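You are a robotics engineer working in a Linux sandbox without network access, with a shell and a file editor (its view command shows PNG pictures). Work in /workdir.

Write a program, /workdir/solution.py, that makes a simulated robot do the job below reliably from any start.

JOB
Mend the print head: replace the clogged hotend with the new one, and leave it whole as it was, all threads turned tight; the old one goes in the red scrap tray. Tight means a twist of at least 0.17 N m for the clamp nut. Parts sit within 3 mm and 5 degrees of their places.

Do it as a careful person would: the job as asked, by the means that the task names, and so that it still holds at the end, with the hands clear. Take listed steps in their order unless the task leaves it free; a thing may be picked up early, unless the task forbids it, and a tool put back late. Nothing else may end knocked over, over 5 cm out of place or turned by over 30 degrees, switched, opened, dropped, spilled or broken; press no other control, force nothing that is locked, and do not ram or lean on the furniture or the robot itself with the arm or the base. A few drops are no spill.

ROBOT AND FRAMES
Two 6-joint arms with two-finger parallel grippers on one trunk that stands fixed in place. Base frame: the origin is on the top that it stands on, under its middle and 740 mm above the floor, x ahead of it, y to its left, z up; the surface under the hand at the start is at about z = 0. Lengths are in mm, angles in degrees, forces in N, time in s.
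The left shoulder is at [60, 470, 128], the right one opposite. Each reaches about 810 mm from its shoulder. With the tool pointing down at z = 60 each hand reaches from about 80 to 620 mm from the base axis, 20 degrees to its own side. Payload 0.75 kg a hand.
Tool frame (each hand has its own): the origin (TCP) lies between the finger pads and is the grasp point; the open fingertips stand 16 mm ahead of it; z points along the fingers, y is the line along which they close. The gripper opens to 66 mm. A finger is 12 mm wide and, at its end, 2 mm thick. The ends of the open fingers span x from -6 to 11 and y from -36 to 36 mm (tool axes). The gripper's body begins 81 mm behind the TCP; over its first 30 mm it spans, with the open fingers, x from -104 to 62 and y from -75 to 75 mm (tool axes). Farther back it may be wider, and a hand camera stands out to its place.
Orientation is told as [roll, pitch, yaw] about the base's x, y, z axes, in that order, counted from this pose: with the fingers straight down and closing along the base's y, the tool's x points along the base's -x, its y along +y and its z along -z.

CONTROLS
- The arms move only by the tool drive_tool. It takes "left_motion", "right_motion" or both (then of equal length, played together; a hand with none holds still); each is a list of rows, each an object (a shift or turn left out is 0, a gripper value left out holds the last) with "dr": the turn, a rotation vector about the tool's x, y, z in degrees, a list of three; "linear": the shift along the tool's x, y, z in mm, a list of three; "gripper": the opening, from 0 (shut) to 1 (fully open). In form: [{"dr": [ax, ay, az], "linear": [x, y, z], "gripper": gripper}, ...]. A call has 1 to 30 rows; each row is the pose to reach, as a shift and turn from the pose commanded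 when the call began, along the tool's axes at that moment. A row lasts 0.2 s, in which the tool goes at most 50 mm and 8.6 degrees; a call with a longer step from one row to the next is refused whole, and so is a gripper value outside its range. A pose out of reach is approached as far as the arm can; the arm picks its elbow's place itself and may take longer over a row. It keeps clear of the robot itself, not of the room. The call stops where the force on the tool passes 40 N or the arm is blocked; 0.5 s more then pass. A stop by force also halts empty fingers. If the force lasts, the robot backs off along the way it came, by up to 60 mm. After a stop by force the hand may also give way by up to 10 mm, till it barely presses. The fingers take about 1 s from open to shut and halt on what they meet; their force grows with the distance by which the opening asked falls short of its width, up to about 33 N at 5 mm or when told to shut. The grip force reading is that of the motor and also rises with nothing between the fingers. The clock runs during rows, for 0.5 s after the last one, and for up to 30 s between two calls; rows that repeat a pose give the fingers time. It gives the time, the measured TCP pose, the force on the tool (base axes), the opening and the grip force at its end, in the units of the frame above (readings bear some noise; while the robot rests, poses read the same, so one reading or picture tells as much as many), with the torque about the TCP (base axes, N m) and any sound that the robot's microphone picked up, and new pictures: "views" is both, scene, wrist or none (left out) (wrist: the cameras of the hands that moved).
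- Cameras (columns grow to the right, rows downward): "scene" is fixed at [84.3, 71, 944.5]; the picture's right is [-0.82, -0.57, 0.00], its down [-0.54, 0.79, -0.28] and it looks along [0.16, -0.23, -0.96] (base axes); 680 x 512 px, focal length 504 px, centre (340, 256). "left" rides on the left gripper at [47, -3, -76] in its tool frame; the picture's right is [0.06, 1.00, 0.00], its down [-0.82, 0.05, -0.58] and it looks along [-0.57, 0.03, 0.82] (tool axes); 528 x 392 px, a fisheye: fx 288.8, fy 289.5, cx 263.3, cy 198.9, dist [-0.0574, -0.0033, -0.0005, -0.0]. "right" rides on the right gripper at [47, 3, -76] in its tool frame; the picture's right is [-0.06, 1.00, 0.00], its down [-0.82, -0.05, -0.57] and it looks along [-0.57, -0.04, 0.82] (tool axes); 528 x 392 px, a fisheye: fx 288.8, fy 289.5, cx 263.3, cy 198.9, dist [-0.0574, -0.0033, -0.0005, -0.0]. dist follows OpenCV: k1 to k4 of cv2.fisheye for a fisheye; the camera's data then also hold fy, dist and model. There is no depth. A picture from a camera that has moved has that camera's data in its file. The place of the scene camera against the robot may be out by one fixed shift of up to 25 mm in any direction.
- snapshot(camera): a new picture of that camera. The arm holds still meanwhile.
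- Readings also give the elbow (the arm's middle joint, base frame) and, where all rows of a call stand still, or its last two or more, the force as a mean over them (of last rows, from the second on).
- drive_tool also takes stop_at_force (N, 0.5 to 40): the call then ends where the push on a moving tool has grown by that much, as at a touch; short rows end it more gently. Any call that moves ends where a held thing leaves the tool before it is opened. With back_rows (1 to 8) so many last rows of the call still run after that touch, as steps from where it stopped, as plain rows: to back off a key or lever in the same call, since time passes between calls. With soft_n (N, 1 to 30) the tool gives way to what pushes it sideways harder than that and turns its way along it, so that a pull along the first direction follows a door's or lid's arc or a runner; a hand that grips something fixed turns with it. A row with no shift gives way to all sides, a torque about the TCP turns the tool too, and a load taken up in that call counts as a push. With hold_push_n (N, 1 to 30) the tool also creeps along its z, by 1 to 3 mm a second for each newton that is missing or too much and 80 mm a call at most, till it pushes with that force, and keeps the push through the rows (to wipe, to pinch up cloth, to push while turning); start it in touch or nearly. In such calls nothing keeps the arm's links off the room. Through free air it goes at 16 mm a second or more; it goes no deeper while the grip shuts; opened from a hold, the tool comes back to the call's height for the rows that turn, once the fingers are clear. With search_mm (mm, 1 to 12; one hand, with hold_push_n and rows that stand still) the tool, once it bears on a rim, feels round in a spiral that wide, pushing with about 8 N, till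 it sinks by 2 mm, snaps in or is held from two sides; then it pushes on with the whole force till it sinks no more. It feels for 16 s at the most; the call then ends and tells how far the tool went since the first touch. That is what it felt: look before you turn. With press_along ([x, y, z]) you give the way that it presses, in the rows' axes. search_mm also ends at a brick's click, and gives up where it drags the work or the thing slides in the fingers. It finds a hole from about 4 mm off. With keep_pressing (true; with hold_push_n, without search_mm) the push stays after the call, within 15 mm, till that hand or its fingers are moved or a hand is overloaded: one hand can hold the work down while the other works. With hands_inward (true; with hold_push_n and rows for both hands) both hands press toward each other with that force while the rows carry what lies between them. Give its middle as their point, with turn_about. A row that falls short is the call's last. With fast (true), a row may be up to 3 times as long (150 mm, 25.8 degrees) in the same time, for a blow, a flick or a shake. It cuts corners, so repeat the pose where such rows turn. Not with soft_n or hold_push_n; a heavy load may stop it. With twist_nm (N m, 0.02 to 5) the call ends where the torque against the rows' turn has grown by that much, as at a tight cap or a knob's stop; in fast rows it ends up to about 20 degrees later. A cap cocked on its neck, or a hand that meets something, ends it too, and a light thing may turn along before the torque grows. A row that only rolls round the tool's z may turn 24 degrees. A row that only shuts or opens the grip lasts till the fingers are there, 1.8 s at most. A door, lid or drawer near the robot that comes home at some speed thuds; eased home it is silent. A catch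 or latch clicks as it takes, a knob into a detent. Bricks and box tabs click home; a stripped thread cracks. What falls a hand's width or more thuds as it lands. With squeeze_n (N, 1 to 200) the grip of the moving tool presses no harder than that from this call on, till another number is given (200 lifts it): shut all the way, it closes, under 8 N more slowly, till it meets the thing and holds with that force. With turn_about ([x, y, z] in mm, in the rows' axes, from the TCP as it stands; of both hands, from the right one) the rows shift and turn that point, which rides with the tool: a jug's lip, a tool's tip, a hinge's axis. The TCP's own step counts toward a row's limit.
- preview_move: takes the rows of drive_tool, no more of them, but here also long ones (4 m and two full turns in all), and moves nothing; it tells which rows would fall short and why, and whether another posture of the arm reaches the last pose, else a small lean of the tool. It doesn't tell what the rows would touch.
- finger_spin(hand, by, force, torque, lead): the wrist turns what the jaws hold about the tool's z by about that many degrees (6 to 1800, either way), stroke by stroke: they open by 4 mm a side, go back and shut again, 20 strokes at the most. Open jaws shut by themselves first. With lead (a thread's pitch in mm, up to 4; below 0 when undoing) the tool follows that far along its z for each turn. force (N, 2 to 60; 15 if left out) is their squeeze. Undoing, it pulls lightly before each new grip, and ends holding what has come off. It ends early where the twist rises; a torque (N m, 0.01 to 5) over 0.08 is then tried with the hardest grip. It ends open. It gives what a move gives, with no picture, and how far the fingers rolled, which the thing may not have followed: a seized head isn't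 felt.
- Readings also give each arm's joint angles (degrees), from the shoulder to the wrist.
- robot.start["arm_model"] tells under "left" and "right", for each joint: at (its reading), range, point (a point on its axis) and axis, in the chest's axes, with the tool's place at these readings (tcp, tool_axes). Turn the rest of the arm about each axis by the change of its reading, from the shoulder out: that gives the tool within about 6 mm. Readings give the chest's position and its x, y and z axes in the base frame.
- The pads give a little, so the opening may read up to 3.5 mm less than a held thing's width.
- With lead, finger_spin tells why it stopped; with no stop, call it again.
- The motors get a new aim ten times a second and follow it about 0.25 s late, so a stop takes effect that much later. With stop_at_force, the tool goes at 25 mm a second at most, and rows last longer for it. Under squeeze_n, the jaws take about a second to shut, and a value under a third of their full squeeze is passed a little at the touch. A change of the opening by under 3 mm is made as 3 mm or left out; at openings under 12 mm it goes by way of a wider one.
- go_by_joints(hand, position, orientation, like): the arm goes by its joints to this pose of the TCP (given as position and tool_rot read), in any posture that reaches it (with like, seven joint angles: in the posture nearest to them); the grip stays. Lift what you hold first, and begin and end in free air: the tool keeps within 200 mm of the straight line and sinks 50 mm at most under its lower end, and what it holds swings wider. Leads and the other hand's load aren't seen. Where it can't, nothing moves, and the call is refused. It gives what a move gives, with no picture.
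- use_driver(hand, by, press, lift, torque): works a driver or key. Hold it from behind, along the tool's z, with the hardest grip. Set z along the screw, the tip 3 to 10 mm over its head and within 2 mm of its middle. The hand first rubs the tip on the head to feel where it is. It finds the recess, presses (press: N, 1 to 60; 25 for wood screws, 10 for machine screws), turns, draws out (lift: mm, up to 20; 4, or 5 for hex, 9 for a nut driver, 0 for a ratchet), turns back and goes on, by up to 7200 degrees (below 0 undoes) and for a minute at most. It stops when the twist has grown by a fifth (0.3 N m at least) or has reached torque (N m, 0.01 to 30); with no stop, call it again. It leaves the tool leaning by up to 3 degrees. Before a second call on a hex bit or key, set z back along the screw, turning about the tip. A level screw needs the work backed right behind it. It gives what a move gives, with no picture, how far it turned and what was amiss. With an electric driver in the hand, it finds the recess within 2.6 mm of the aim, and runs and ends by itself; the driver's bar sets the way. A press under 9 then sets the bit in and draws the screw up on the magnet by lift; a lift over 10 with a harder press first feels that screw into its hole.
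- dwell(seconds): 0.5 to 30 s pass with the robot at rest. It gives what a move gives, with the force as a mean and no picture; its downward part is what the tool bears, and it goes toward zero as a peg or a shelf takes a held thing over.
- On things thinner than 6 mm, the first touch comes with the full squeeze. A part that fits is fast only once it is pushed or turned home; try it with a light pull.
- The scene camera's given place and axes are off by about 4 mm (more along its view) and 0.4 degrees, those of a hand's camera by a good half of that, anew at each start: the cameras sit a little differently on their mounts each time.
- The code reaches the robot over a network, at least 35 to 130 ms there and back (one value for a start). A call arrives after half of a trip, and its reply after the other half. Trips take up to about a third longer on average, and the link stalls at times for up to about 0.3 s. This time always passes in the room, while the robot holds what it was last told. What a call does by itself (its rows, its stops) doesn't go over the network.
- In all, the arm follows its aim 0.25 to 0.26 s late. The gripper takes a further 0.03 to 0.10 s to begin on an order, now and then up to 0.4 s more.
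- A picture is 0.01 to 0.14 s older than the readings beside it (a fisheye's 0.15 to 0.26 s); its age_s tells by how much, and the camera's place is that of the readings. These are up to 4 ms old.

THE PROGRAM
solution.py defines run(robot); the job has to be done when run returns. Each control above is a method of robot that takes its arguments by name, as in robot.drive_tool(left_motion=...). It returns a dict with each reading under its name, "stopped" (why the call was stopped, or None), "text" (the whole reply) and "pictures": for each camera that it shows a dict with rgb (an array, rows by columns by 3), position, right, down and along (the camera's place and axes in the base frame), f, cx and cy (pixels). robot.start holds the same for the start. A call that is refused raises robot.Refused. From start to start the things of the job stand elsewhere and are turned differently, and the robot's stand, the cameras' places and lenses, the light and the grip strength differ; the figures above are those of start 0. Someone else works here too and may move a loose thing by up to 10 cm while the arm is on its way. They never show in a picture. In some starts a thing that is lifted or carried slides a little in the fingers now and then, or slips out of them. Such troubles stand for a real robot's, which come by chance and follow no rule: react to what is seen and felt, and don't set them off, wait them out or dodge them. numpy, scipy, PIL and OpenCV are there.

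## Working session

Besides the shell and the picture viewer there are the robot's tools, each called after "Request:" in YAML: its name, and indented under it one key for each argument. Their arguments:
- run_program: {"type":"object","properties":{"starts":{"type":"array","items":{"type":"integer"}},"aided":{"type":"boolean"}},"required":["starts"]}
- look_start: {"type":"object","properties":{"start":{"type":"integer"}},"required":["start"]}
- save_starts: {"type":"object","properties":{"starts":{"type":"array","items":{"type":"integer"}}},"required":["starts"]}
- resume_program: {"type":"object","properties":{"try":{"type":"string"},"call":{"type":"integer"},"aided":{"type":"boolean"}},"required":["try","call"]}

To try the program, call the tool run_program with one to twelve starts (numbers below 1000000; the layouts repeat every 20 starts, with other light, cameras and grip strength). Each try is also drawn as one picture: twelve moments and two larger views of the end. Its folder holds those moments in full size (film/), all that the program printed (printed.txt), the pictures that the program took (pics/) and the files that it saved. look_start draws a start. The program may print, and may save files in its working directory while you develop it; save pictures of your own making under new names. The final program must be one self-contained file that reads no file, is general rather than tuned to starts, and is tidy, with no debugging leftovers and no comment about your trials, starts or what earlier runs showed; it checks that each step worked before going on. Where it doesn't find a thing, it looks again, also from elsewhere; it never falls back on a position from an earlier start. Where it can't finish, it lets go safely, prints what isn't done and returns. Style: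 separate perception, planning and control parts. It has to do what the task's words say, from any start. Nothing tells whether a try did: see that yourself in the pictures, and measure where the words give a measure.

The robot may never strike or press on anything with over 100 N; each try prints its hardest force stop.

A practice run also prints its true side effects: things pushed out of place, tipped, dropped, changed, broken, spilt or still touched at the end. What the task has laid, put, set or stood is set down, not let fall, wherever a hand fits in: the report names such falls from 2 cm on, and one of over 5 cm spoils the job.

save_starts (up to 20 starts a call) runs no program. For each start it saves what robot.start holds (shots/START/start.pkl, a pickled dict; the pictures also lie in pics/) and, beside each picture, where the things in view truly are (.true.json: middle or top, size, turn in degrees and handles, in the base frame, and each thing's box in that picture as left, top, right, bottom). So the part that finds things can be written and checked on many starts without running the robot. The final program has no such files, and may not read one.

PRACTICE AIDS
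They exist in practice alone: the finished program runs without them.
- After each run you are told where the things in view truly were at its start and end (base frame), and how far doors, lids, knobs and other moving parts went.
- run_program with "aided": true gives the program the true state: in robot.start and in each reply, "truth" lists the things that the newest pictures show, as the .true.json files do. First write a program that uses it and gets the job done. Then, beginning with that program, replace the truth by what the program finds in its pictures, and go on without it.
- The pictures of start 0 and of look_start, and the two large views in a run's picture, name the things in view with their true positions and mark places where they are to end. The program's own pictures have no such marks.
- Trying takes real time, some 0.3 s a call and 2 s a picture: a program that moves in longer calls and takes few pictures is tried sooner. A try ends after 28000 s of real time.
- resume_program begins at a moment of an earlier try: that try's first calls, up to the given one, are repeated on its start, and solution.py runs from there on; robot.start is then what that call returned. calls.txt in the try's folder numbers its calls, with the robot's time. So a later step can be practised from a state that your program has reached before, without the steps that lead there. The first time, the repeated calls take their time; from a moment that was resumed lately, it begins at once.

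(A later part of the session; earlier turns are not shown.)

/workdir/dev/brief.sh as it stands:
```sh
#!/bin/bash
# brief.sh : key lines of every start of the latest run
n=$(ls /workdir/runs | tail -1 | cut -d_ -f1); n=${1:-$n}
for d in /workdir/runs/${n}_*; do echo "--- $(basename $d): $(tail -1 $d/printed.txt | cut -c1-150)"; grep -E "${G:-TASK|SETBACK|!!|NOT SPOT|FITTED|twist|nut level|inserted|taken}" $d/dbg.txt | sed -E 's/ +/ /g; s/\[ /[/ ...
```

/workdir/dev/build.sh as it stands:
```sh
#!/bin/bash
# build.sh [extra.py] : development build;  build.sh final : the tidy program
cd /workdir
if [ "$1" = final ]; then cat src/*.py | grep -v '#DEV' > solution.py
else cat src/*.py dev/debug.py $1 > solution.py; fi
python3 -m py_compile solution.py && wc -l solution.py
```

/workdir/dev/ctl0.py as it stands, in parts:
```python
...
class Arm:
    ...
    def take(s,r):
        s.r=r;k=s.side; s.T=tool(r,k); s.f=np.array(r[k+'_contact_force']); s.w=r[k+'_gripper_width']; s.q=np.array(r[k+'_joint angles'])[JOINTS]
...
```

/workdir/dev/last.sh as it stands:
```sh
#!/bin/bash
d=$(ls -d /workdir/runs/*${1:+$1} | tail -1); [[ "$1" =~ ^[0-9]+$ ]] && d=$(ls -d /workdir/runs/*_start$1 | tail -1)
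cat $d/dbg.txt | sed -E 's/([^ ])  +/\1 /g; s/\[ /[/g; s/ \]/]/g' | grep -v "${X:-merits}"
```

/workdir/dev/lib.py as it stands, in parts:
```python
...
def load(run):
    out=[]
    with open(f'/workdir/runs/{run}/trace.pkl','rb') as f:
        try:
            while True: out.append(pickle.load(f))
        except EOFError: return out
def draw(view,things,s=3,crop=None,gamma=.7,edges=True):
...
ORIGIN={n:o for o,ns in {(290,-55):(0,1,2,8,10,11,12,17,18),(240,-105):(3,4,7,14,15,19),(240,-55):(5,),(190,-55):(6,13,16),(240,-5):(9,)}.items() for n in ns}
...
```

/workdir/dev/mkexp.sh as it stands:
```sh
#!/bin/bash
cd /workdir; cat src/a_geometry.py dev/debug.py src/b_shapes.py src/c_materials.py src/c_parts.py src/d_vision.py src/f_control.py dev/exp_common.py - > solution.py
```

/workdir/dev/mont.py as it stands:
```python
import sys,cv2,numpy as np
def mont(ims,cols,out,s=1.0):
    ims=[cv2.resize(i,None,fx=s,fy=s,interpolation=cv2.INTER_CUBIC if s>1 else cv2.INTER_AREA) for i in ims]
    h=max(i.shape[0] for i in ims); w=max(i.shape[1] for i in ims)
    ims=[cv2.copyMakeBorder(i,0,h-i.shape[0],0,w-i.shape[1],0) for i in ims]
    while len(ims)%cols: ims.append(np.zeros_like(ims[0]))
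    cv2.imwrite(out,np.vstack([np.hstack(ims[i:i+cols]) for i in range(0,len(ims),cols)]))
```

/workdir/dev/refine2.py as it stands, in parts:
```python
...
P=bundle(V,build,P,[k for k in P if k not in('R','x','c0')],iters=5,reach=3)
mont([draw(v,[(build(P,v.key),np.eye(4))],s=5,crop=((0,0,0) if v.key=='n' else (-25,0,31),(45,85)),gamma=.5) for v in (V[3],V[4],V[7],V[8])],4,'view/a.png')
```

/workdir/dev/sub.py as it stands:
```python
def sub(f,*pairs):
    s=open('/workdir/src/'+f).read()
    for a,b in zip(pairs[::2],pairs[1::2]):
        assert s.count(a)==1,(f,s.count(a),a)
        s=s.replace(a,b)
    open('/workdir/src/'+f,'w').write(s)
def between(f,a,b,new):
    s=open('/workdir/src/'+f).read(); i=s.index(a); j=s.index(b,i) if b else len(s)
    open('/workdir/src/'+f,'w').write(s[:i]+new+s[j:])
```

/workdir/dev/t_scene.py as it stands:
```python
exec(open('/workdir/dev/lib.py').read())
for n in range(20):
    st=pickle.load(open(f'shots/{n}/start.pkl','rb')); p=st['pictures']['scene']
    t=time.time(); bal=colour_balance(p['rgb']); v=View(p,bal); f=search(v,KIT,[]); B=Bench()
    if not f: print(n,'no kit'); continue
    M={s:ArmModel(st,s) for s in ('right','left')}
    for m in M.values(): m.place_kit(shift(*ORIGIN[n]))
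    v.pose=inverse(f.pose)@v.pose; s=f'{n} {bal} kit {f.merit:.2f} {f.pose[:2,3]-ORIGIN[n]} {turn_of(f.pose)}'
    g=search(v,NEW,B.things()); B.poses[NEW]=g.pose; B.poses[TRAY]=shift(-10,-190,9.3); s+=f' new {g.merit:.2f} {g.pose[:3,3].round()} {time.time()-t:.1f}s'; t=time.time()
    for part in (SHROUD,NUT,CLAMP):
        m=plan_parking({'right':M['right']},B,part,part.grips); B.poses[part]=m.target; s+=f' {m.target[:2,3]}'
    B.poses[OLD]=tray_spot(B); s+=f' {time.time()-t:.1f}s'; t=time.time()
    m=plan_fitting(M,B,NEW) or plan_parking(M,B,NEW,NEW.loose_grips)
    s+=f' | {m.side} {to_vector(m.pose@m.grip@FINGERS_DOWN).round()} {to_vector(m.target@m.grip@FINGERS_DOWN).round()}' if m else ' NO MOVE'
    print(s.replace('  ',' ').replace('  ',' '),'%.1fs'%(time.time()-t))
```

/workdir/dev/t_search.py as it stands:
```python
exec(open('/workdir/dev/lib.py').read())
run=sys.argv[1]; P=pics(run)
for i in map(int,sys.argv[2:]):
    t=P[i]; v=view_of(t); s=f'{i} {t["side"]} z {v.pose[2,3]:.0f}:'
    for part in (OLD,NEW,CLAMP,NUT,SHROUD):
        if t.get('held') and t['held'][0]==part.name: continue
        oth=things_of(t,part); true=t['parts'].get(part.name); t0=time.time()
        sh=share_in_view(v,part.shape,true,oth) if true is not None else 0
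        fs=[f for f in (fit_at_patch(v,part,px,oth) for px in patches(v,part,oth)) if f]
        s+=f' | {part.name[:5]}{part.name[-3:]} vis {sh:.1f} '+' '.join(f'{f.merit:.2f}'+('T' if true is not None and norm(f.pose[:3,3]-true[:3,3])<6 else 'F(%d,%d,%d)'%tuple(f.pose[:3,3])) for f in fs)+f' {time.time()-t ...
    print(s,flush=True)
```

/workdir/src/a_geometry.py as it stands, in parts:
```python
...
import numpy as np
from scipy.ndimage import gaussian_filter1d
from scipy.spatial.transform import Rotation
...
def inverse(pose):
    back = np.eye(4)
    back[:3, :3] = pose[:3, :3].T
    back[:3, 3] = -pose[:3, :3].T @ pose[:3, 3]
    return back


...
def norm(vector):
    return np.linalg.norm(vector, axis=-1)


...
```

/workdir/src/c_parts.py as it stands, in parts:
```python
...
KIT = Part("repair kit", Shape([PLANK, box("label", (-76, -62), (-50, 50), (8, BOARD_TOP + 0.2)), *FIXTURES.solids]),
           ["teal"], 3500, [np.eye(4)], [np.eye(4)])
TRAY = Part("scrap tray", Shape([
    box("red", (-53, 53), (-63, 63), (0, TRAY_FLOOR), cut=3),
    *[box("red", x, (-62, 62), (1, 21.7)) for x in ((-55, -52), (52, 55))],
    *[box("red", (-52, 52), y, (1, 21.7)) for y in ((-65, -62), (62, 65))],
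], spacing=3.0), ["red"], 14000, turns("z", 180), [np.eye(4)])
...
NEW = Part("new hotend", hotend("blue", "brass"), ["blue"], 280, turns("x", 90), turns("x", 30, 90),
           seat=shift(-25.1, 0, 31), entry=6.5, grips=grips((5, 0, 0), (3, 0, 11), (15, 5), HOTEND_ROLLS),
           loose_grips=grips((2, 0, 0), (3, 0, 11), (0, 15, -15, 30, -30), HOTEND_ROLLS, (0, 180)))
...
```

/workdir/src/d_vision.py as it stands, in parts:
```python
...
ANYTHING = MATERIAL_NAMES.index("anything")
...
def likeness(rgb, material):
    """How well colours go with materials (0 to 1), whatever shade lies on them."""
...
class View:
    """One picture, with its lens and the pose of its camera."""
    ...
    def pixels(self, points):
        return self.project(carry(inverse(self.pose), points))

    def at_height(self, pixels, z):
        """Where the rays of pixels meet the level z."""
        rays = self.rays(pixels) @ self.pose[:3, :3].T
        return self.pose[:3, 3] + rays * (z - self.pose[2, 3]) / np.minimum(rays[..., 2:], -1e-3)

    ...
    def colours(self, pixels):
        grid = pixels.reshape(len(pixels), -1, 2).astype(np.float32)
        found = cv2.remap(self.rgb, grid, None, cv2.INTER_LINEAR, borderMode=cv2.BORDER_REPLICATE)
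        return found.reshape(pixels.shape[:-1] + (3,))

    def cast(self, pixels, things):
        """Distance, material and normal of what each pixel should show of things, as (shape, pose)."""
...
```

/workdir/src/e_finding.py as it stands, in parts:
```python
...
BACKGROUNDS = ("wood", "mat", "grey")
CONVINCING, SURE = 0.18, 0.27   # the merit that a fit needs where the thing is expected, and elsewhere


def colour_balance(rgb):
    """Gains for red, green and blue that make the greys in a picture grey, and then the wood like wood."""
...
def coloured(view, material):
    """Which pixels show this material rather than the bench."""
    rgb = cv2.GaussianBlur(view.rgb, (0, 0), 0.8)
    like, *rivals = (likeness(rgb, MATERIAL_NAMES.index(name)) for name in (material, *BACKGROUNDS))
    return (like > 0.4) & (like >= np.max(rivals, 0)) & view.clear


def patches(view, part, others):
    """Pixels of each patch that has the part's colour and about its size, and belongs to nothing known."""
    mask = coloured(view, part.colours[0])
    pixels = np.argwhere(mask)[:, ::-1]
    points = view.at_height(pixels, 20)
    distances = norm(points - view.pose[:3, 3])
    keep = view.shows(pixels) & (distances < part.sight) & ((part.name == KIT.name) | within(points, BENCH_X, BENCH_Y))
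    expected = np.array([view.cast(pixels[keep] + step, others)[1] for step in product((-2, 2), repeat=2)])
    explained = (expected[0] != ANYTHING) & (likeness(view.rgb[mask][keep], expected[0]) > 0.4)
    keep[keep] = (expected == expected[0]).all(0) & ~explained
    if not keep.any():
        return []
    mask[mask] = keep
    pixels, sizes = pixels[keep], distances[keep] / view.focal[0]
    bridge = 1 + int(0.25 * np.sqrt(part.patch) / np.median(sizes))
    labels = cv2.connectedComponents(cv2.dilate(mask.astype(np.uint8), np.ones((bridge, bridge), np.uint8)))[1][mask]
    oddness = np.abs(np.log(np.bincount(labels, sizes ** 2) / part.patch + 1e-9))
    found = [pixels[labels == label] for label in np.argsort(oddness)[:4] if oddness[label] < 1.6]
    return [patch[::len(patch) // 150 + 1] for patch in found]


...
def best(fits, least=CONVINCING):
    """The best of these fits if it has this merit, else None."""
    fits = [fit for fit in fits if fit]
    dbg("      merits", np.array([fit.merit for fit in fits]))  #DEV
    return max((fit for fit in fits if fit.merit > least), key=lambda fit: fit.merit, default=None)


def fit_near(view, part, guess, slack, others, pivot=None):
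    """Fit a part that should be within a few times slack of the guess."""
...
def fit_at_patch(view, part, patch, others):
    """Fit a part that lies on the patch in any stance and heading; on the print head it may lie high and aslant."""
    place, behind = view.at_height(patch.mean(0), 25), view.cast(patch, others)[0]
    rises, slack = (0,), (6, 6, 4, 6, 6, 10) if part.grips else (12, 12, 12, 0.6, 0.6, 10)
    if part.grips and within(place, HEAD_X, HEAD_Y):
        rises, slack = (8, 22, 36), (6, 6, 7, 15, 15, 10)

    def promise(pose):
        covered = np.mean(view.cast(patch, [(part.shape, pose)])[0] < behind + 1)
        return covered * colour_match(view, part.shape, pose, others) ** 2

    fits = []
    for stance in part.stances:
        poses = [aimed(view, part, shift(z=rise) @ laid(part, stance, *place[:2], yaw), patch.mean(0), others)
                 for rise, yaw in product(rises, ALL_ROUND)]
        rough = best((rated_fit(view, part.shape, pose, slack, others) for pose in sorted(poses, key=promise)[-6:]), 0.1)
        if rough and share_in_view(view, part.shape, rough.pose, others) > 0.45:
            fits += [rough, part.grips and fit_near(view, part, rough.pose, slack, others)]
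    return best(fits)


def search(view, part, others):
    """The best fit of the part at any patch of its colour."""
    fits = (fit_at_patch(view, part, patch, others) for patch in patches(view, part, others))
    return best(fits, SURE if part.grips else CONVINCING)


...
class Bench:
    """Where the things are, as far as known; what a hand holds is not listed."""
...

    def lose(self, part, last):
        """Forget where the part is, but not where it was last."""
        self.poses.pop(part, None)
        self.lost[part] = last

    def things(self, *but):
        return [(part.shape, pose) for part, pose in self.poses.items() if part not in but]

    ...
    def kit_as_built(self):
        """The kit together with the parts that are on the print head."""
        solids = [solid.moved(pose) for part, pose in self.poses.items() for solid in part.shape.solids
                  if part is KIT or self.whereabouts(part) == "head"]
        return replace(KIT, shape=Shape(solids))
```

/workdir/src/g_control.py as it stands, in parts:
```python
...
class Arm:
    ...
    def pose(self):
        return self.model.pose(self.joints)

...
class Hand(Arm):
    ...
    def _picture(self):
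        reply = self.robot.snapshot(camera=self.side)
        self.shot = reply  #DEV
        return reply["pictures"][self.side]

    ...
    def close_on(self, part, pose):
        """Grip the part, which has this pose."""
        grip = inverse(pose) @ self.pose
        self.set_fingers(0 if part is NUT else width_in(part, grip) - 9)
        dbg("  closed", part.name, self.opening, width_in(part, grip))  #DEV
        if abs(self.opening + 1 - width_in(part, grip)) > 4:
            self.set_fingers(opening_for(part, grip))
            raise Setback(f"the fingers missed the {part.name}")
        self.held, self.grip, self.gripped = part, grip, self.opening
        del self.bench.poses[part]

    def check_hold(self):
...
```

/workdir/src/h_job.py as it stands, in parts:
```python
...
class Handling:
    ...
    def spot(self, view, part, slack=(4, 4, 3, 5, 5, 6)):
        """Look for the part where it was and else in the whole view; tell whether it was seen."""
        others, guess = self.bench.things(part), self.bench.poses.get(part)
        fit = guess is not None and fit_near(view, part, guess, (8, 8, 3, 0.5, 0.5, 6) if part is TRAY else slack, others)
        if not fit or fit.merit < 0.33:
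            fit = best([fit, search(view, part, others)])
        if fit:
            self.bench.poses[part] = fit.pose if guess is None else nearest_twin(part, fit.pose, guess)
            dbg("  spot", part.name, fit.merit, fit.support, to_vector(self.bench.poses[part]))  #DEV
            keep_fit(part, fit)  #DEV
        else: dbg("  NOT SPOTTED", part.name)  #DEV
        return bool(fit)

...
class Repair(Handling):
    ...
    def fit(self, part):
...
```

```bash
cd /workdir && cat > /tmp/e.py <<'EOF'
exec(open('/workdir/dev/sub.py').read())
sub('h_job.py','if not fit or fit.merit < 0.33:','if not fit or fit.merit < 0.33 or part in self.bench.lost:')
sub('g_control.py','''        del self.bench.poses[part]
''','''        self.bench.take(part)
''')
sub('e_finding.py','''    def lose(self, part, last):''','''    def take(self, part):
        del self.poses[part]
        self.lost.pop(part, None)

    def lose(self, part, last):''')
EOF
python3 /tmp/e.py; python3 dev/t_scene.py | cut -c1-230; dev/build.sh
```

```text
0 [1.03 1. 1.01] kit 0.33 [ 5.35 -11.28] [-0.5 0.06 0.31] new 0.48 [-115. 127. 11.] 7.3s [ 80. -90.] [ 0. -80.] [ 70. -180.] 1.4s | right [-115. 128. 22. 0. -1. 72.] [ -1. 71. 31. 0. 6. 180.] 1.6s
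1 [1. 1. 0.98] kit 0.38 [-21.68 2.06] [0.12 0.34 0.77] new 0.47 [-165. 52. 11.] 7.2s [ 80. -90.] [ 0. -80.] [ 70. -180.] 1.4s | right [-168. 58. 22. 5. -4. 115.] [-18. 1. 42. -4. -5. 0.] 0.0s
2 no kit
3 [1.03 1. 0.97] kit 0.48 [ 4.14 13.29] [-0.34 0.19 0.14] new 0.46 [-95. 89. 20.] 7.2s [ 80. -90.] [ 0. -80.] [ 70. -180.] 1.4s | right [-101. 88. 31. -10. 0. -175.] [-18. 0. 42. 0. -5. 0.] 0.0s
4 [1.01 1. 0.98] kit 0.51 [15.05 -8.45] [0.13 0.1 0.12] new 0.57 [-46. 161. 19.] 6.9s [ 80. -90.] [ 0. -80.] [ 70. -180.] 1.4s | right [-39. 163. 30. 3. -3. 22.] [-18. 0. 42. 0. -5. 0.] 0.0s
5 [1.01 1. 0.99] kit 0.50 [-14.7 9.76] [0.04 0.37 0.26] new 0.59 [-45. 95. 18.] 7.0s [ 80. -90.] [ 0. -80.] [ 70. -180.] 1.4s | right [-41. 88. 28. 11. -7. -45.] [-18. 5. 41. -24. -5. 1.] 0.0s
6 [0.98 1. 1.02] kit 0.50 [-2.27 1.03] [ 0.3 0.11 -0. ] new 0.51 [-59. 76. 18.] 6.8s [ 80. -90.] [ 0. -80.] [ 70. -180.] 1.4s | right [-52. 75. 29. -1. -4. -10.] [-18. 0. 42. 0. -5. 0.] 0.0s
7 [1. 1. 1.01] kit 0.48 [15.94 -0.31] [-0.56 0.07 0.18] new 0.59 [-17. 86. 20.] 7.4s [ 80. -90.] [ 0. -80.] [ 70. -180.] 1.4s | right [-13. 91. 32. -7. -11. 35.] [-18. -4. 42. 20. -5. -1.] 0.0s
8 [0.94 1. 1.06] kit 0.49 [8.95 1.07] [0.06 0.19 0.39] new 0.55 [-34. 225. 20.] 6.7s [ 80. -90.] [ 0. -80.] [ 70. -180.] 1.4s | left [ -36. 222. 31. -3. -8. -112.] [ 5. 79. 31. 4. 0. 0.] 2.3s
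9 [0.96 1. 1.01] kit 0.47 [ -8.42 -17.12] [-0.53 0.18 0.19] new 0.59 [-50. 216. 20.] 7.1s [ 80. -90.] [ 0. -80.] [ 70. -180.] 2.6s | left [ -51. 215. 31. 1. -3. -123.] [ -1. 71. 31. 0. 6. 180.] 2.3s
10 [1. 1. 0.98] kit 0.46 [ 5.71 -1.26] [-0.08 0.22 0.29] new 0.58 [-33. 176. 21.] 7.2s [ 80. -90.] [ 0. -80.] [ 70. -180.] 1.4s | right [-40. 177. 32. 4. -17. 156.] [-18. 2. 42. -12. -5. 1.] 0.1s
11 [1. 1. 1.] kit 0.43 [9.07 1.71] [0.02 0.18 0.03] new 0.39 [-96. 75. 11.] 6.8s [ 80. -90.] [ 0. -80.] [ 70. -180.] 1.4s | right [-102. 80. 22. 2. -4. 135.] [-18. -1. 42. 4. -5. -0.] 0.0s
12 [0.94 1. 1.04] kit 0.42 [ -5.57 -13.35] [0.04 0.17 0.3 ] new 0.54 [-92. 158. 11.] 7.1s [ 80. -90.] [ 0. -80.] [ 70. -180.] 1.4s | right [-95. 159. 22. -11. -9. 88.] [ -1. 77. 31. -0. -25. 178.] 1.6s
13 [0.98 1. 1.01] kit 0.18 [20.45 -9.04] [ 0.01 0.12 -0.17] new 0.47 [-85. 179. 18.] 6.9s [ 80. -90.] [ 0. -80.] [ 70. -180.] 1.4s | right [-92. 179. 29. 4. -10. 173.] [-18. 2. 42. -8. -5. 0.] 0.0s
1846 solution.pyTraceback (most recent call last):
  File "/workdir/dev/t_scene.py", line 9, in <module>
    g=search(v,NEW,B.things()); B.poses[NEW]=g.pose; B.poses[TRAY]=shift(-10,-190,9.3); s+=f' new {g.merit:.2f} {g.pose[:3,3].round()} {time.time()-t:.1f}s'; t=time.time()
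                                             ^^^^^^
AttributeError: 'NoneType' object has no attribute 'pose'
```

```bash
cd /workdir && cat > /tmp/t.py <<'EOF'
exec(open('/workdir/dev/lib.py').read())
def dbg(*a): print(*a)
ims=[]
for n in (2,13,14):
    st=pickle.load(open(f'shots/{n}/start.pkl','rb')); p=st['pictures']['scene']
    v=View(p,colour_balance(p['rgb'])); print(n,[q.mean(0) for q in patches(v,KIT,[])]); f=search(v,KIT,[]); B=Bench()
    if f:
        v.pose=inverse(f.pose)@v.pose; print([q.mean(0) for q in patches(v,NEW,B.things())]); g=search(v,NEW,B.things())
    im=draw(v,B.things() if f else [],s=1); m=coloured(v,'blue'); im[m[::-1,::-1]]=(255,255,0); ims.append(im)
mont(ims,3,'view/a.png')
EOF
python3 /tmp/t.py
```

```text
2 [array([492.71, 118.97]), array([321.16, 246.06]), array([541.54, 175.31]), array([584.68, 317.27])]
      merits [0.05 0.05 0.05 0.06 0.06 0.06]
      merits []
      merits [0.11 0.05 0.04 0.05 0.13 0.08]
      merits [0.13]
      merits [0.05 0.05 0.05 0.06 0.07 0.08]
      merits []
      merits [0.04 0.05 0.03 0.04 0.04 0.04]
      merits []
      merits []
13 [array([432.75,  24.59]), array([324.05, 214.23]), array([496.18,  68.79]), array([473.48, 153.26])]
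      merits [0.05 0.08 0.06 0.09 0.06 0.08]
      merits []
      merits [0.12 0.05 0.05 0.05 0.18 0.1 ]
      merits [0.18]
      merits [0.06 0.06 0.06 0.05 0.06 0.07]
      merits []
      merits [0.04 0.05 0.04 0.05 0.04 0.05]
      merits []
      merits [0.18]
[array([200.88, 163.06])]
      merits [0.23 0.21 0.2  0.33 0.46 0.44]
      merits [0.46 0.46 0.46 0.47 0.46 0.46 0.46 0.46 0.46]
      merits [0.2  0.2  0.19 0.3  0.36 0.42]
      merits [0.44 0.45 0.45 0.45 0.44 0.44 0.45 0.45 0.42]
      merits [0.21 0.18 0.18 0.3  0.43 0.33]
      merits [0.45 0.47 0.46 0.46 0.45 0.4  0.47 0.45 0.42]
      merits [0.46 0.47 0.42 0.45 0.43 0.47]
      merits [0.47]
14 [array([479.56,  56.25]), array([360.87, 249.16]), array([513.36, 181.33]), array([537.2 , 100.16])]
      merits [0.07 0.09 0.07 0.06 0.07 0.06]
      merits []
      merits [0.04 0.12 0.05 0.05 0.15 0.44]
      merits [0.44]
      merits [0.05 0.05 0.03 0.05 0.05 0.06]
      merits []
      merits [0.05 0.05 0.06 0.06 0.06 0.06]
      merits []
      merits [0.44]
[]
      merits []
```

View /workdir/view/a.png

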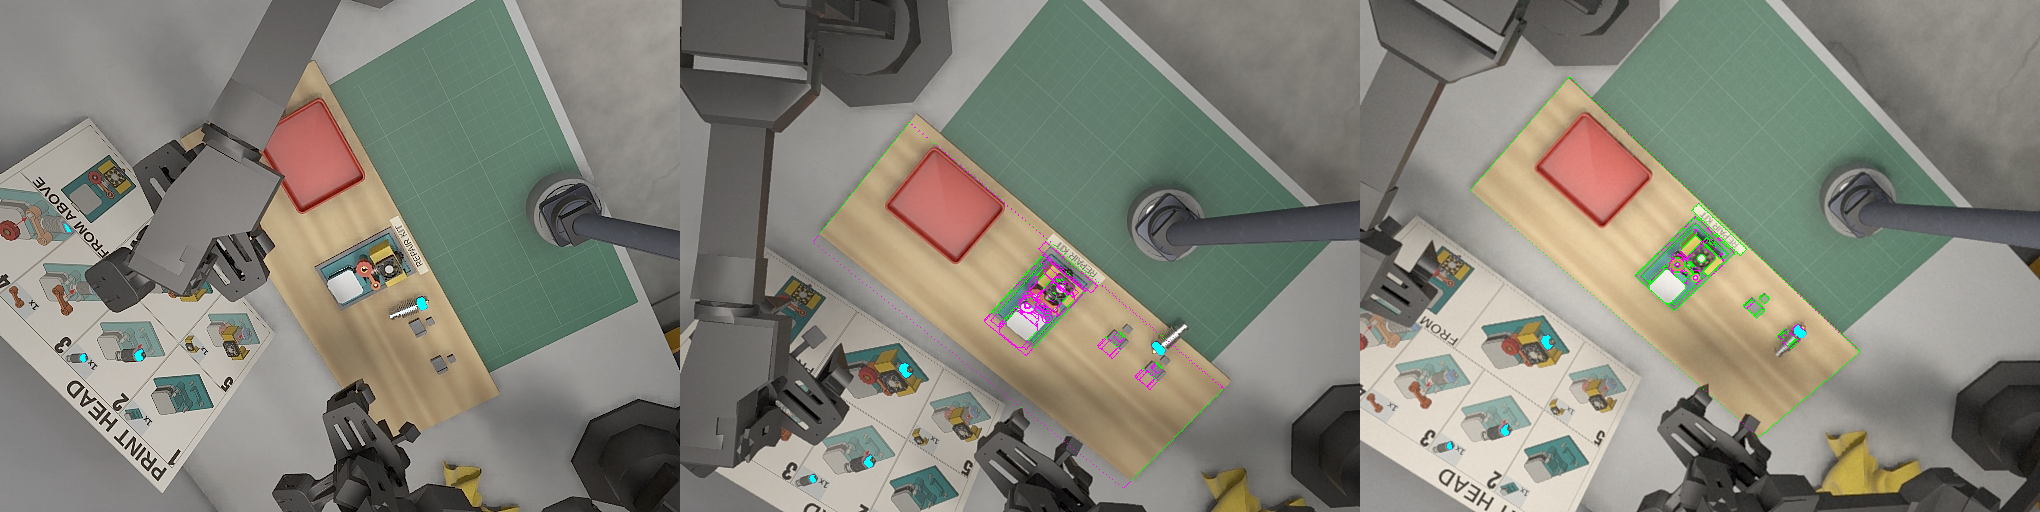

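```bash
cd /workdir && cat > /tmp/e.py <<'EOF'
exec(open('/workdir/dev/sub.py').read())
sub('e_finding.py','''    mask = coloured(view, part.colours[0])
''','''    mask = binary_opening(coloured(view, part.colours[0]), np.ones((3, 3)))
''','''    expected = np.array([view.cast(pixels[keep] + step, others)[1] for step in product((-2, 2), repeat=2)])
    explained = (expected[0] != ANYTHING) & (likeness(view.rgb[mask][keep], expected[0]) > 0.4)
    keep[keep] = (expected == expected[0]).all(0) & ~explained
''','''    expected = view.cast(pixels[keep], others)[1]
    keep[keep] = (expected == ANYTHING) | (likeness(view.rgb[mask][keep], expected) < 0.4)
''','[rough, part.grips and fit_near(','[rough, fit_near(')
sub('a_geometry.py','import gaussian_filter1d','import binary_opening, gaussian_filter1d')
EOF
python3 /tmp/e.py; cat > dev/t_scene2.py <<'EOF'
exec(open('/workdir/dev/lib.py').read())
for n in map(int,sys.argv[1:]):
    st=pickle.load(open(f'shots/{n}/start.pkl','rb')); p=st['pictures']['scene']
    t=time.time(); bal=colour_balance(p['rgb']); v=View(p,bal); B=Bench(); K=B.kit_as_built(); ps=patches(v,K,[]); f=search(v,K,[])
    if not f: print(n,'no kit',[(len(q),q.mean(0).round()) for q in ps]); continue
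    rank=np.argmin([norm(v.at_height(q.mean(0),20)-f.pose[:3,3]) for q in ps])
    v.pose=inverse(f.pose)@v.pose; s=f'{n} kit {f.merit:.2f} rank {rank} {(f.pose[:2,3]-ORIGIN[n%20]).round()}'
    for part in (TRAY,NEW):
        g=search(v,part,B.things()); s+=f' {part.name} '+(f'{g.merit:.2f} {g.pose[:3,3].round()}' if g else 'NONE')
    print(s,'%.0fs'%(time.time()-t),flush=True)
EOF
(python3 dev/t_scene2.py $(seq 0 9) > /tmp/a.txt & python3 dev/t_scene2.py $(seq 10 19) > /tmp/b.txt; wait; cat /tmp/a.txt /tmp/b.txt)
```

```text
0 kit 0.38 rank 1 [  5. -11.] scrap tray 0.45 [ -11. -192.    5.] new hotend 0.49 [-114.  128.   11.] 11s
1 kit 0.50 rank 1 [-22.   2.] scrap tray 0.26 [  -8. -190.    2.] new hotend 0.47 [-164.   52.   11.] 11s
2 kit 0.46 rank 1 [-5. -5.] scrap tray 0.52 [ -10. -190.    8.] new hotend 0.47 [-23.  86.  19.] 11s
3 kit 0.53 rank 1 [ 4. 13.] scrap tray 0.40 [ -11. -191.    5.] new hotend 0.46 [-94.  89.  20.] 11s
4 kit 0.59 rank 3 [15. -8.] scrap tray 0.57 [ -10. -190.    9.] new hotend 0.58 [-46. 161.  19.] 11s
5 kit 0.58 rank 1 [-15.  10.] scrap tray 0.51 [ -10. -190.   11.] new hotend 0.58 [-45.  95.  18.] 11s
6 kit 0.59 rank 3 [-3.  1.] scrap tray 0.60 [  -9. -191.    6.] new hotend 0.51 [-59.  76.  18.] 10s
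7 kit 0.56 rank 1 [15. -0.] scrap tray 0.40 [ -11. -192.    6.] new hotend 0.59 [-16.  86.  20.] 11s
8 kit 0.58 rank 2 [9. 1.] scrap tray 0.28 [  -9. -192.    4.] new hotend 0.54 [-34. 225.  20.] 11s
9 kit 0.55 rank 1 [ -9. -17.] scrap tray 0.46 [  -9. -192.    5.] new hotend 0.59 [-50. 215.  20.] 8s
10 kit 0.53 rank 1 [ 5. -1.] scrap tray 0.44 [ -10. -191.    5.] new hotend 0.58 [-32. 177.  21.] 11s
11 kit 0.57 rank 2 [9. 2.] scrap tray 0.32 [  -5. -194.    2.] new hotend 0.40 [-97.  76.  12.] 11s
12 kit 0.47 rank 1 [ -6. -13.] scrap tray 0.31 [ -10. -191.    5.] new hotend 0.54 [-92. 158.  11.] 11s
13 kit 0.58 rank 1 [ 4. -9.] scrap tray 0.63 [ -10. -191.    6.] new hotend 0.48 [-68. 178.  20.] 11s
14 kit 0.51 rank 1 [-16.  -0.] scrap tray 0.23 [  -8. -191.   -2.] new hotend 0.53 [-22. 202.  19.] 11s
15 kit 0.53 rank 1 [-7.  5.] scrap tray 0.49 [ -11. -192.    5.] new hotend 0.53 [  2. 195.  20.] 8s
16 kit 0.60 rank 1 [  5. -14.] scrap tray 0.59 [ -11. -191.   10.] new hotend 0.61 [-53. 154.  20.] 11s
17 kit 0.45 rank 1 [ 2. -8.] scrap tray NONE new hotend 0.52 [-27. 226.  20.] 10s
18 kit 0.52 rank 3 [-6. 10.] scrap tray 0.27 [ -11. -191.    2.] new hotend 0.49 [-134.  123.   11.] 13s
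19 kit 0.49 rank 3 [-8. 10.] scrap tray 0.42 [ -11. -190.    6.] new hotend 0.48 [-156.  136.   12.] 11s
```

```bash
cd /workdir && cat > /tmp/e.py <<'EOF'
exec(open('/workdir/dev/sub.py').read())
sub('e_finding.py','np.argsort(oddness)[:4]','np.argsort(oddness)[:8]',
'''    fits = (fit_at_patch(view, part, patch, others) for patch in patches(view, part, others))
    return best(''','''    fits = []
    for patch in patches(view, part, others):
        fits.append(fit_at_patch(view, part, patch, others))
        if best(fits, BEYOND_DOUBT):
            break
    return best(''',
'''CONVINCING, SURE = 0.18, 0.27   # the merit that a fit needs where the thing is expected, and elsewhere
''','''CONVINCING, SURE = 0.18, 0.27   # the merit that a fit needs where the thing is expected, and elsewhere
BEYOND_DOUBT = 0.45
''')
EOF
python3 /tmp/e.py; python3 dev/t_scene2.py 4 & python3 dev/t_search.py 026_start0 30 35 40; wait; dev/build.sh
```

```text
30 right z 128: | cloggend vis 0.0  0s | new hend vis 0.0  0s | hotenamp vis 1.0 0.55T 2s | clampnut vis 0.0  0s | fan soud vis 0.3 0.24F(85,-62,55) 2s
4 kit 0.59 rank 3 [15. -8.] scrap tray 0.57 [ -10. -190.    9.] new hotend 0.58 [-46. 161.  19.] 11s
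35 right z 146: | cloggend vis 1.0 0.37T 3s | new hend vis 0.0  0s | hotenamp vis 0.8 0.46T 2s | clampnut vis 0.7 0.18F(-52,-179,21) 0.32T 4s | fan soud vis 0.0  0s
40 right z 148: | cloggend vis 0.5  0s | new hend vis 1.0 0.24F(-330,122,15) 0.62T 5s | hotenamp vis 0.0  0s | clampnut vis 1.0 0.30T 0.27F(-58,-188,14) 5s | fan soud vis 0.0  0s
1850 solution.py
```

Request:
run_program:
  starts: [6,8,13,1]

```text
start 6: the program ran to its end; ended at 1026 s after 590 calls; force stops 2, the hardest at 63 N; side effects: none; picture: runs/027_start6/film.png
truly, at the start (base frame, mm): new hotend middle [130.0, 21.0, 20.0], turned -100.0 degrees; hotend clamp middle [190.0, -55.0, 38.0], turned -90.0 degrees; clamp nut middle [190.0, -73.0, 52.0], turned -90.0 degrees; fan shroud middle [159.0, -55.0, 37.0], turned -90.0 degrees; clogged hotend middle [165.0, -55.0, 31.0], turned -90.0 degrees; red scrap tray top [180.0, -245.0, 13.0], turned -90.0 degrees; print head carriage middle [197.0, -55.0, 30.0], turned -90.0 degrees; repair kit board middle [220.0, -55.0, 8.0], turned -90.0 degrees; print head leaflet middle [480.0, -173.0, 133.0], turned -81.0 degrees; red scrap tray middle [180.0, -245.0, 20.0], turned -90.0 degrees
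truly, at the end (base frame, mm): new hotend middle [175.0, -30.0, 31.0], turned 90.0 degrees; hotend clamp middle [304.0, -210.0, 16.0], turned -76.0 degrees; clamp nut middle [206.0, -78.0, 16.0], turned 178.0 degrees; fan shroud middle [295.0, -106.0, 31.0], turned -69.0 degrees; clogged hotend middle [241.0, -210.0, 24.0], turned 95.0 degrees; red scrap tray top [236.0, -197.0, 13.0], turned -76.0 degrees; yellow towel middle [275.0, 439.0, 25.0], its own corners [[305.0, 539.0, 8.0], [205.0, 458.0, 1.0], [249.0, 318.0, 3.0], [324.0, 486.0, 15.0]], 20% lying open; red scrap tray middle [236.0, -197.0, 20.0], turned -76.0 degrees; print head leaflet middle [480.0, -173.0, 133.0], turned -81.0 degrees
Setback: the clogged hotend is not where it was expected.
Setback: the clogged hotend is not where it was expected.
Setback: no hand can get at the clogged hotend.
Setback: no hand can get at the clogged hotend.
Setback: the right hand met something.
Setback: the right arm was stopped: stopped in row 4 (right hand): the force on the tool passed its limit at 59 N (the readings are from after the stop); the commanded pose is now the measured one.
Setback: the right arm was stopped: stopped in row 2 (right hand): the force on the tool passed its limit at 63 N (the readings are from after the stop); the commanded pose is now the measured one.
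Setback: the clogged hotend is not where it was expected.
Setback: no hand can get at the clogged hotend.
Setback: no hand can get at the hotend clamp.
Setback: no hand can get at the hotend clamp.
Setback: no hand can get at the hotend clamp.
Setback: no hand can get at the hotend clamp.
Setback: no hand can get at the hotend clamp.
Setback: no hand can get at the hotend clamp.
Not done: fit the hotend clamp, fit the clamp nut, fit the fan shroud.

start 8: the program ran to its end; ended at 276 s after 133 calls; force stops 0; side effects: none; picture: runs/027_start8/film.png
truly, at the start (base frame, mm): new hotend middle [255.0, 169.0, 21.0], turned 157.0 degrees; hotend clamp middle [290.0, -55.0, 38.0], turned -90.0 degrees; clamp nut middle [290.0, -73.0, 52.0], turned -90.0 degrees; fan shroud middle [259.0, -55.0, 37.0], turned -90.0 degrees; clogged hotend middle [265.0, -55.0, 31.0], turned -90.0 degrees; red scrap tray top [280.0, -245.0, 13.0], turned -90.0 degrees; red scrap tray middle [280.0, -245.0, 20.0], turned -90.0 degrees; print head carriage middle [298.0, -55.0, 30.0], turned -90.0 degrees; repair kit board middle [320.0, -55.0, 8.0], turned -90.0 degrees; print head leaflet middle [580.0, -238.0, 133.0], turned -101.0 degrees; yellow towel middle [375.0, 439.0, 25.0], its own corners [[405.0, 539.0, 8.0], [305.0, 458.0, 1.0], [349.0, 318.0, 3.0], [424.0, 486.0, 15.0]], 20% lying open
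truly, at the end (base frame, mm): new hotend middle [254.0, 169.0, 21.0], turned 158.0 degrees; hotend clamp middle [290.0, -56.0, 38.0], turned -90.0 degrees; clamp nut middle [290.0, -74.0, 52.0], turned -90.0 degrees; fan shroud middle [259.0, -56.0, 37.0], turned -90.0 degrees; clogged hotend middle [265.0, -55.0, 31.0], turned -91.0 degrees; red scrap tray top [280.0, -245.0, 13.0], turned -90.0 degrees; yellow towel middle [375.0, 439.0, 25.0], its own corners [[405.0, 539.0, 8.0], [305.0, 458.0, 1.0], [349.0, 318.0, 3.0], [424.0, 486.0, 15.0]], 20% lying open; red scrap tray middle [280.0, -245.0, 20.0], turned -90.0 degrees; print head leaflet middle [580.0, -238.0, 133.0], turned -101.0 degrees
Setback: the repair kit is not in the scene camera's picture.
Setback: the repair kit is not in the scene camera's picture.
Setback: the repair kit is not in the scene camera's picture.
Setback: the left hand met something.
Setback: the repair kit is not in the scene camera's picture.
Setback: the repair kit is not in the scene camera's picture.
Setback: the repair kit is not in the scene camera's picture.
Setback: the repair kit is not in the scene camera's picture.
Setback: the repair kit is not in the scene camera's picture.
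Setback: the left fingers did not come down on the motor.
Setback: the repair kit is not in the scene camera's picture.
Setback: the repair kit is not in the scene camera's picture.
Setback: the left fingers did not come down on the motor.
Setback: the left fingers did not come down on the motor.
Setback: the left fingers did not come down on the motor.
Not done: take off the fan shroud, take off the clamp nut, take off the hotend clamp, scrap the clogged hotend, fit the new hotend, fit the hotend clamp, fit the clamp nut, fit the fan shroud.

start 13: the program ran to its end; ended at 836 s after 656 calls; force stops 1, the hardest at 43 N; side effects: none; picture: runs/027_start13/film.png
truly, at the start (base frame, mm): new hotend middle [122.0, 123.0, 20.0], turned 84.0 degrees; hotend clamp middle [190.0, -55.0, 38.0], turned -90.0 degrees; clamp nut middle [190.0, -73.0, 52.0], turned -90.0 degrees; fan shroud middle [159.0, -55.0, 37.0], turned -90.0 degrees; clogged hotend middle [165.0, -55.0, 31.0], turned -90.0 degrees; red scrap tray top [180.0, -245.0, 13.0], turned -90.0 degrees; print head carriage middle [197.0, -55.0, 30.0], turned -90.0 degrees; repair kit board middle [220.0, -55.0, 8.0], turned -90.0 degrees; print head leaflet middle [474.0, -186.0, 133.0], turned -85.0 degrees; red scrap tray middle [180.0, -245.0, 20.0], turned -90.0 degrees
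truly, at the end (base frame, mm): new hotend middle [165.0, -56.0, 31.0], turned -90.0 degrees; hotend clamp middle [190.0, -56.0, 38.0], turned -91.0 degrees; clamp nut middle [190.0, -74.0, 52.0], turned 27.0 degrees; fan shroud middle [159.0, -56.0, 37.0], turned -90.0 degrees; clogged hotend middle [182.0, -245.0, 24.0], turned -90.0 degrees; red scrap tray top [180.0, -245.0, 13.0], turned -90.0 degrees; yellow towel middle [275.0, 439.0, 25.0], its own corners [[305.0, 539.0, 8.0], [205.0, 458.0, 1.0], [249.0, 318.0, 3.0], [324.0, 486.0, 15.0]], 20% lying open; red scrap tray middle [180.0, -245.0, 20.0], turned -90.0 degrees; print head leaflet middle [474.0, -186.0, 133.0], turned -85.0 degrees
Setback: the right arm was stopped: stopped in row 10 (left hand): the force on the tool passed its limit at 43 N (the readings are from after the stop) (hand on the other arm); the commanded pose is now the measured one.
The print head is mended.

start 1: the program ran to its end; ended at 734 s after 539 calls; force stops 0; side effects: none; picture: runs/027_start1/film.png
truly, at the start (base frame, mm): new hotend middle [126.0, -4.0, 11.0], turned 25.0 degrees; hotend clamp middle [290.0, -55.0, 38.0], turned -90.0 degrees; clamp nut middle [290.0, -73.0, 52.0], turned -90.0 degrees; fan shroud middle [259.0, -55.0, 37.0], turned -90.0 degrees; clogged hotend middle [265.0, -55.0, 31.0], turned -90.0 degrees; red scrap tray top [280.0, -245.0, 13.0], turned -90.0 degrees; print head carriage middle [297.0, -55.0, 30.0], turned -90.0 degrees; repair kit board middle [320.0, -55.0, 8.0], turned -90.0 degrees; red scrap tray middle [280.0, -245.0, 20.0], turned -90.0 degrees; print head leaflet middle [582.0, -219.0, 133.0], turned -91.0 degrees; yellow towel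 middle [375.0, 439.0, 25.0], its own corners [[405.0, 539.0, 8.0], [305.0, 458.0, 1.0], [349.0, 318.0, 3.0], [424.0, 486.0, 15.0]], 20% lying open
truly, at the end (base frame, mm): new hotend middle [266.0, -51.0, 31.0], turned -91.0 degrees; hotend clamp middle [291.0, -52.0, 38.0], turned -90.0 degrees; clamp nut middle [291.0, -70.0, 52.0], turned 28.0 degrees; fan shroud middle [260.0, -52.0, 37.0], turned -90.0 degrees; clogged hotend middle [284.0, -243.0, 24.0], turned -90.0 degrees; red scrap tray top [282.0, -241.0, 13.0], turned -90.0 degrees; yellow towel middle [375.0, 439.0, 25.0], its own corners [[405.0, 539.0, 8.0], [305.0, 458.0, 1.0], [349.0, 318.0, 3.0], [424.0, 486.0, 15.0]], 20% lying open; red scrap tray middle [282.0, -241.0, 20.0], turned -90.0 degrees; print head leaflet middle [582.0, -219.0, 133.0], turned -91.0 degrees
The print head is mended.
```

```bash
cd /workdir; G="SETBACK|!!|NOT SPOT|FITTED|twist|SLID|taken" dev/brief.sh
```

```text
--- 027_start1: The print head is mended.
!! 83.60 pop None
FITTED new hotend [0.43 0.06 -0.45 -1.04 -0.77 -0.03]
FITTED hotend clamp [0.77 -0.14 -0.63 -1.1 -0.58 -0.49]
!! 670.00 None stopped in row 6 (right hand): the torque grew by the amount asked; the commanded pose is now the measured one
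 twist 35.61 31.39 [0. 0.09 0.19 0.23 0.27 0.32] [1.1 1.4 5.6]
!! 724.40 snap None
FITTED fan shroud [-0.08 -0.31 -0.36 0.13 -0.51 -0.06]
--- 027_start13: The print head is mended.
!! 78.80 None stopped in row 10 (left hand): the force on the tool passed its limit at 43 N (the readings are from after the stop) (hand on the other arm); the commanded pose is now the measured one
SETBACK the right arm was stopped: stopped in row 10 (left hand): the force on the tool passed its limit at 43 N (the readings are from after the stop) (hand on the other arm); the commanded pose is n
!! 151.50 pop None
 SLID 0.29 0.34 [-1.86 -0.58 1.02 -6.91 -5.09 0.41]
FITTED new hotend [0.23 0.27 -0.24 -1.85 -0.53 -0.08]
FITTED hotend clamp [0.37 -0.6 -0.42 -0.12 -0.68 0.32]
!! 775.90 None stopped in row 7 (right hand): the torque grew by the amount asked; the commanded pose is now the measured one
 twist 47.30 43.37 [0. 0.11 0.17 0.2 0.18 0.23 0.24 0.28 0.25 0.31] [0.1 2.1 4.4]
!! 826.30 snap None
FITTED fan shroud [-0.03 -0.24 -0.22 0.01 -0.47 -0.1]
--- 027_start6: Not done: fit the hotend clamp, fit the clamp nut, fit the fan shroud.
!! 82.20 pop None
SETBACK the clogged hotend is not where it was expected
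 NOT SPOTTED clogged hotend
SETBACK the clogged hotend is not where it was expected
 NOT SPOTTED clogged hotend
 NOT SPOTTED clogged hotend
 NOT SPOTTED clogged hotend
 NOT SPOTTED clogged hotend
 NOT SPOTTED clogged hotend
 NOT SPOTTED clogged hotend
 NOT SPOTTED clogged hotend
 NOT SPOTTED clogged hotend
 NOT SPOTTED clogged hotend
 NOT SPOTTED clogged hotend
 NOT SPOTTED clogged hotend
 NOT SPOTTED clogged hotend
 NOT SPOTTED clogged hotend
 NOT SPOTTED clogged hotend
 NOT SPOTTED clogged hotend
 NOT SPOTTED clogged hotend
 NOT SPOTTED clogged hotend
SETBACK no hand can get at the clogged hotend
 NOT SPOTTED clogged hotend
 NOT SPOTTED clogged hotend
 NOT SPOTTED clogged hotend
 NOT SPOTTED clogged hotend
 NOT SPOTTED clogged hotend
 NOT SPOTTED clogged hotend
 NOT SPOTTED clogged hotend
 NOT SPOTTED clogged hotend
 NOT SPOTTED clogged hotend
 NOT SPOTTED clogged hotend
 NOT SPOTTED clogged hotend
 NOT SPOTTED clogged hotend
 NOT SPOTTED clogged hotend
SETBACK no hand can get at the clogged hotend
 NOT SPOTTED clogged hotend
 NOT SPOTTED clogged hotend
SETBACK the right hand met something
!! 652.90 None stopped in row 4 (right hand): the force on the tool passed its limit at 59 N (the readings are from after the stop); the commanded pose is now the measured one
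SETBACK the right arm was stopped: stopped in row 4 (right hand): the force on the tool passed its limit at 59 N (the readings are from after the stop); the commanded pose is now the measured one
!! 676.70 None stopped in row 2 (right hand): the force on the tool passed its limit at 63 N (the readings are from after the stop); the commanded pose is now the measured one
SETBACK the right arm was stopped: stopped in row 2 (right hand): the force on the tool passed its limit at 63 N (the readings are from after the stop); the commanded pose is now the measured one
 NOT SPOTTED clogged hotend
 NOT SPOTTED clogged hotend
SETBACK the clogged hotend is not where it was expected
 NOT SPOTTED clogged hotend
 NOT SPOTTED clogged hotend
 NOT SPOTTED clogged hotend
 NOT SPOTTED clogged hotend
 NOT SPOTTED clogged hotend
 NOT SPOTTED clogged hotend
 NOT SPOTTED clogged hotend
 NOT SPOTTED clogged hotend
 NOT SPOTTED clogged hotend
 NOT SPOTTED clogged hotend
 NOT SPOTTED clogged hotend
 NOT SPOTTED clogged hotend
 NOT SPOTTED clogged hotend
 NOT SPOTTED clogged hotend
 NOT SPOTTED clogged hotend
 NOT SPOTTED clogged hotend
 NOT SPOTTED clogged hotend
SETBACK no hand can get at the clogged hotend
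 NOT SPOTTED clogged hotend
 NOT SPOTTED clogged hotend
 NOT SPOTTED clogged hotend
 NOT SPOTTED clogged hotend
 NOT SPOTTED clogged hotend
 NOT SPOTTED clogged hotend
 SLID 0.42 0.49 [0.66 -2.3 -1.33 15.48 -0.25 -1.]
FITTED new hotend [0.2 0.67 -0.15 -4.77 -0.36 -0.61]
SETBACK no hand can get at the hotend clamp
SETBACK no hand can get at the hotend clamp
SETBACK no hand can get at the hotend clamp
SETBACK no hand can get at the hotend clamp
SETBACK no hand can get at the hotend clamp
SETBACK no hand can get at the hotend clamp
--- 027_start8: Not done: take off the fan shroud, take off the clamp nut, take off the hotend clamp, scrap the clogged hotend, fit the new hotend, fit the hotend cla
SETBACK the repair kit is not in the scene camera's picture
SETBACK the repair kit is not in the scene camera's picture
SETBACK the repair kit is not in the scene camera's picture
SETBACK the left hand met something
SETBACK the repair kit is not in the scene camera's picture
SETBACK the repair kit is not in the scene camera's picture
SETBACK the repair kit is not in the scene camera's picture
SETBACK the repair kit is not in the scene camera's picture
SETBACK the repair kit is not in the scene camera's picture
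SETBACK the left fingers did not come down on the motor
SETBACK the repair kit is not in the scene camera's picture
SETBACK the repair kit is not in the scene camera's picture
SETBACK the left fingers did not come down on the motor
SETBACK the left fingers did not come down on the motor
SETBACK the left fingers did not come down on the motor
```

```bash
cd /workdir && X=xxxx dev/last.sh 8 | head -150 | cut -c1-150 | grep -v "merits \[\]" | head -110; ls runs/027_start8/pics | head -20
```

```text
      merits [0.04 0.04 0.02 0.04 0.04 0.04]
      merits [0.03 0.04 0.04 0.04 0.04 0.04]
      merits [0.03 0.03 0.05 0.1 0.03 0.07]
      merits [0.04 0.05 0.04 0.03 0.04 0.04]
SETBACK the repair kit is not in the scene camera's picture
      merits [0.04 0.04 0.02 0.04 0.04 0.04]
      merits [0.04 0.03 0.04 0.03 0.04 0.04]
      merits [0.05 0.03 0.04 0.03 0.04 0.04]
      merits [0.03 0.03 0.05 0.1 0.03 0.07]
      merits [0.04 0.05 0.06 0.04 0.05 0.05]
      merits [0.05 0.04 0.04 0.04 0.04 0.05]
SETBACK the repair kit is not in the scene camera's picture
      merits [0.03 0.05 0.04 0.02 0.04 0.04]
      merits [0.03 0.04 0.04 0.04 0.04 0.04]
      merits [0.03 0.04 0.03 0.04 0.04 0.04]
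      merits [0.03 0.03 0.05 0.1 0.03 0.07]
SETBACK the repair kit is not in the scene camera's picture
      merits [0.04 0.04 0.02 0.04 0.04 0.04]
      merits [0.04 0.03 0.04 0.03 0.04 0.04]
      merits [0.03 0.03 0.04 0.03 0.04 0.04]
      merits [0.03 0.03 0.05 0.1 0.03 0.07]
      merits [0.1 0.1 0.1 0.52 0.11 0.1 0.1 0.06 0.05]
      merits [0.1 0.52]
      merits [0.52]
      merits [0.52]
  scene 0
      merits [0.27 0.27 0.29 0.3 0.19 0.19]
      merits [0.2 0.2 0.2 0.2 0.2 0.21 0.19 0.2 0.2]
      merits [0.3 0.21]
      merits [0.3]
      merits [0.3]
      merits [0.3]
  spot scrap tray 0.30 18.17 [-10.01 -191.86 3.38 0.02 0.03 0.13]
      merits [0.16 0.39 0.29 0.32 0.51 0.5]
      merits [0.53 0.52 0.52 0.52 0.53 0.52 0.53 0.52 0.52]
      merits [0.14 0.29 0.28 0.45 0.3 0.42]
      merits [0.47 0.47 0.47 0.47 0.47 0.47 0.47 0.47 0.47]
      merits [0.13 0.21 0.22 0.42 0.29 0.42]
      merits [0.44 0.44 0.44 0.44 0.44 0.44 0.45 0.44 0.45]
      merits [0.51 0.53 0.45 0.47 0.42 0.45]
      merits [0.53]
      merits [0.53]
      merits [0.53]
  spot new hotend 0.53 43.89 [-34.13 225. 20.04 -6.02 -4.37 -111.88]
state 3 t 6.20
== TASK take off fan shroud
      merits [0.36 0.36 0.05 0.06 0.06 0.03 0.35 0.35 0.07 0.35]
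  look left 1 t 44.00 0.36 193.95 [14.2 0.31 -3.37 3.91 1.68 3.06]
mount 44.10 0.48 [4.34 4.95 -8.21 -0.03 0.04 -0.04]
mount 65.90 0.49 [3.41 5.22 -8.43 0.01 0.13 -0.2]
      merits [0.6 0.6 0.2 0.6 0.6 0.19 0.58 0.6 0.12 0.6]
  look left 2 t 53.80 0.60 425.97 [-3.18 -5.81 10.16 -0.06 -0.19 0.11]
      merits [0.45 0.44 0.44 0.44 0.2 0.45 0.45 0.45 0.27 0.45]
  look left 3 t 61.40 0.45 159.66 [4.79 -2.53 5.65 0.58 -0.05 0.87]
  look left 4 t 64.30 0.50 108.61 [-0.17 -1.46 0.23 -0.38 0.18 0.15]
SETBACK the left hand met something
      merits [0.04 0.04 0.02 0.04 0.04 0.04]
      merits [0.03 0.03 0.04 0.04 0.03 0.04]
      merits [0.03 0.03 0.05 0.1 0.07 0.03]
      merits [0.03 0.03 0.03 0.04 0.04 0.04]
SETBACK the repair kit is not in the scene camera's picture
      merits [0.04 0.03 0.04 0.02 0.04 0.04]
      merits [0.03 0.03 0.04 0.04 0.04 0.04]
      merits [0.03 0.03 0.05 0.1 0.07 0.03]
      merits [0.03 0.03 0.03 0.04 0.04 0.04]
      merits [0.05 0.04 0.03 0.04 0.04 0.04]
      merits [0.03 0.04 0.06 0.04 0.05 0.05]
SETBACK the repair kit is not in the scene camera's picture
      merits [0.04 0.04 0.02 0.04 0.04 0.04]
      merits [0.03 0.03 0.04 0.04 0.05 0.04]
      merits [0.03 0.03 0.05 0.1 0.07 0.03]
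      merits [0.05 0.04 0.04 0.03 0.04 0.04]
SETBACK the repair kit is not in the scene camera's picture
      merits [0.04 0.04 0.04 0.02 0.04 0.04]
      merits [0.03 0.04 0.04 0.04 0.04 0.04]
      merits [0.03 0.03 0.05 0.1 0.07 0.03]
000_left.json
000_left.png
000_right.json
000_right.png
000_scene.json
000_scene.png
001_right.json
001_right.png
002_left.json
002_left.png
006_scene.json
006_scene.png
007_scene.json
007_scene.png
008_scene.json
008_scene.png
009_scene.json
009_scene.png
013_left.json
013_left.png
```

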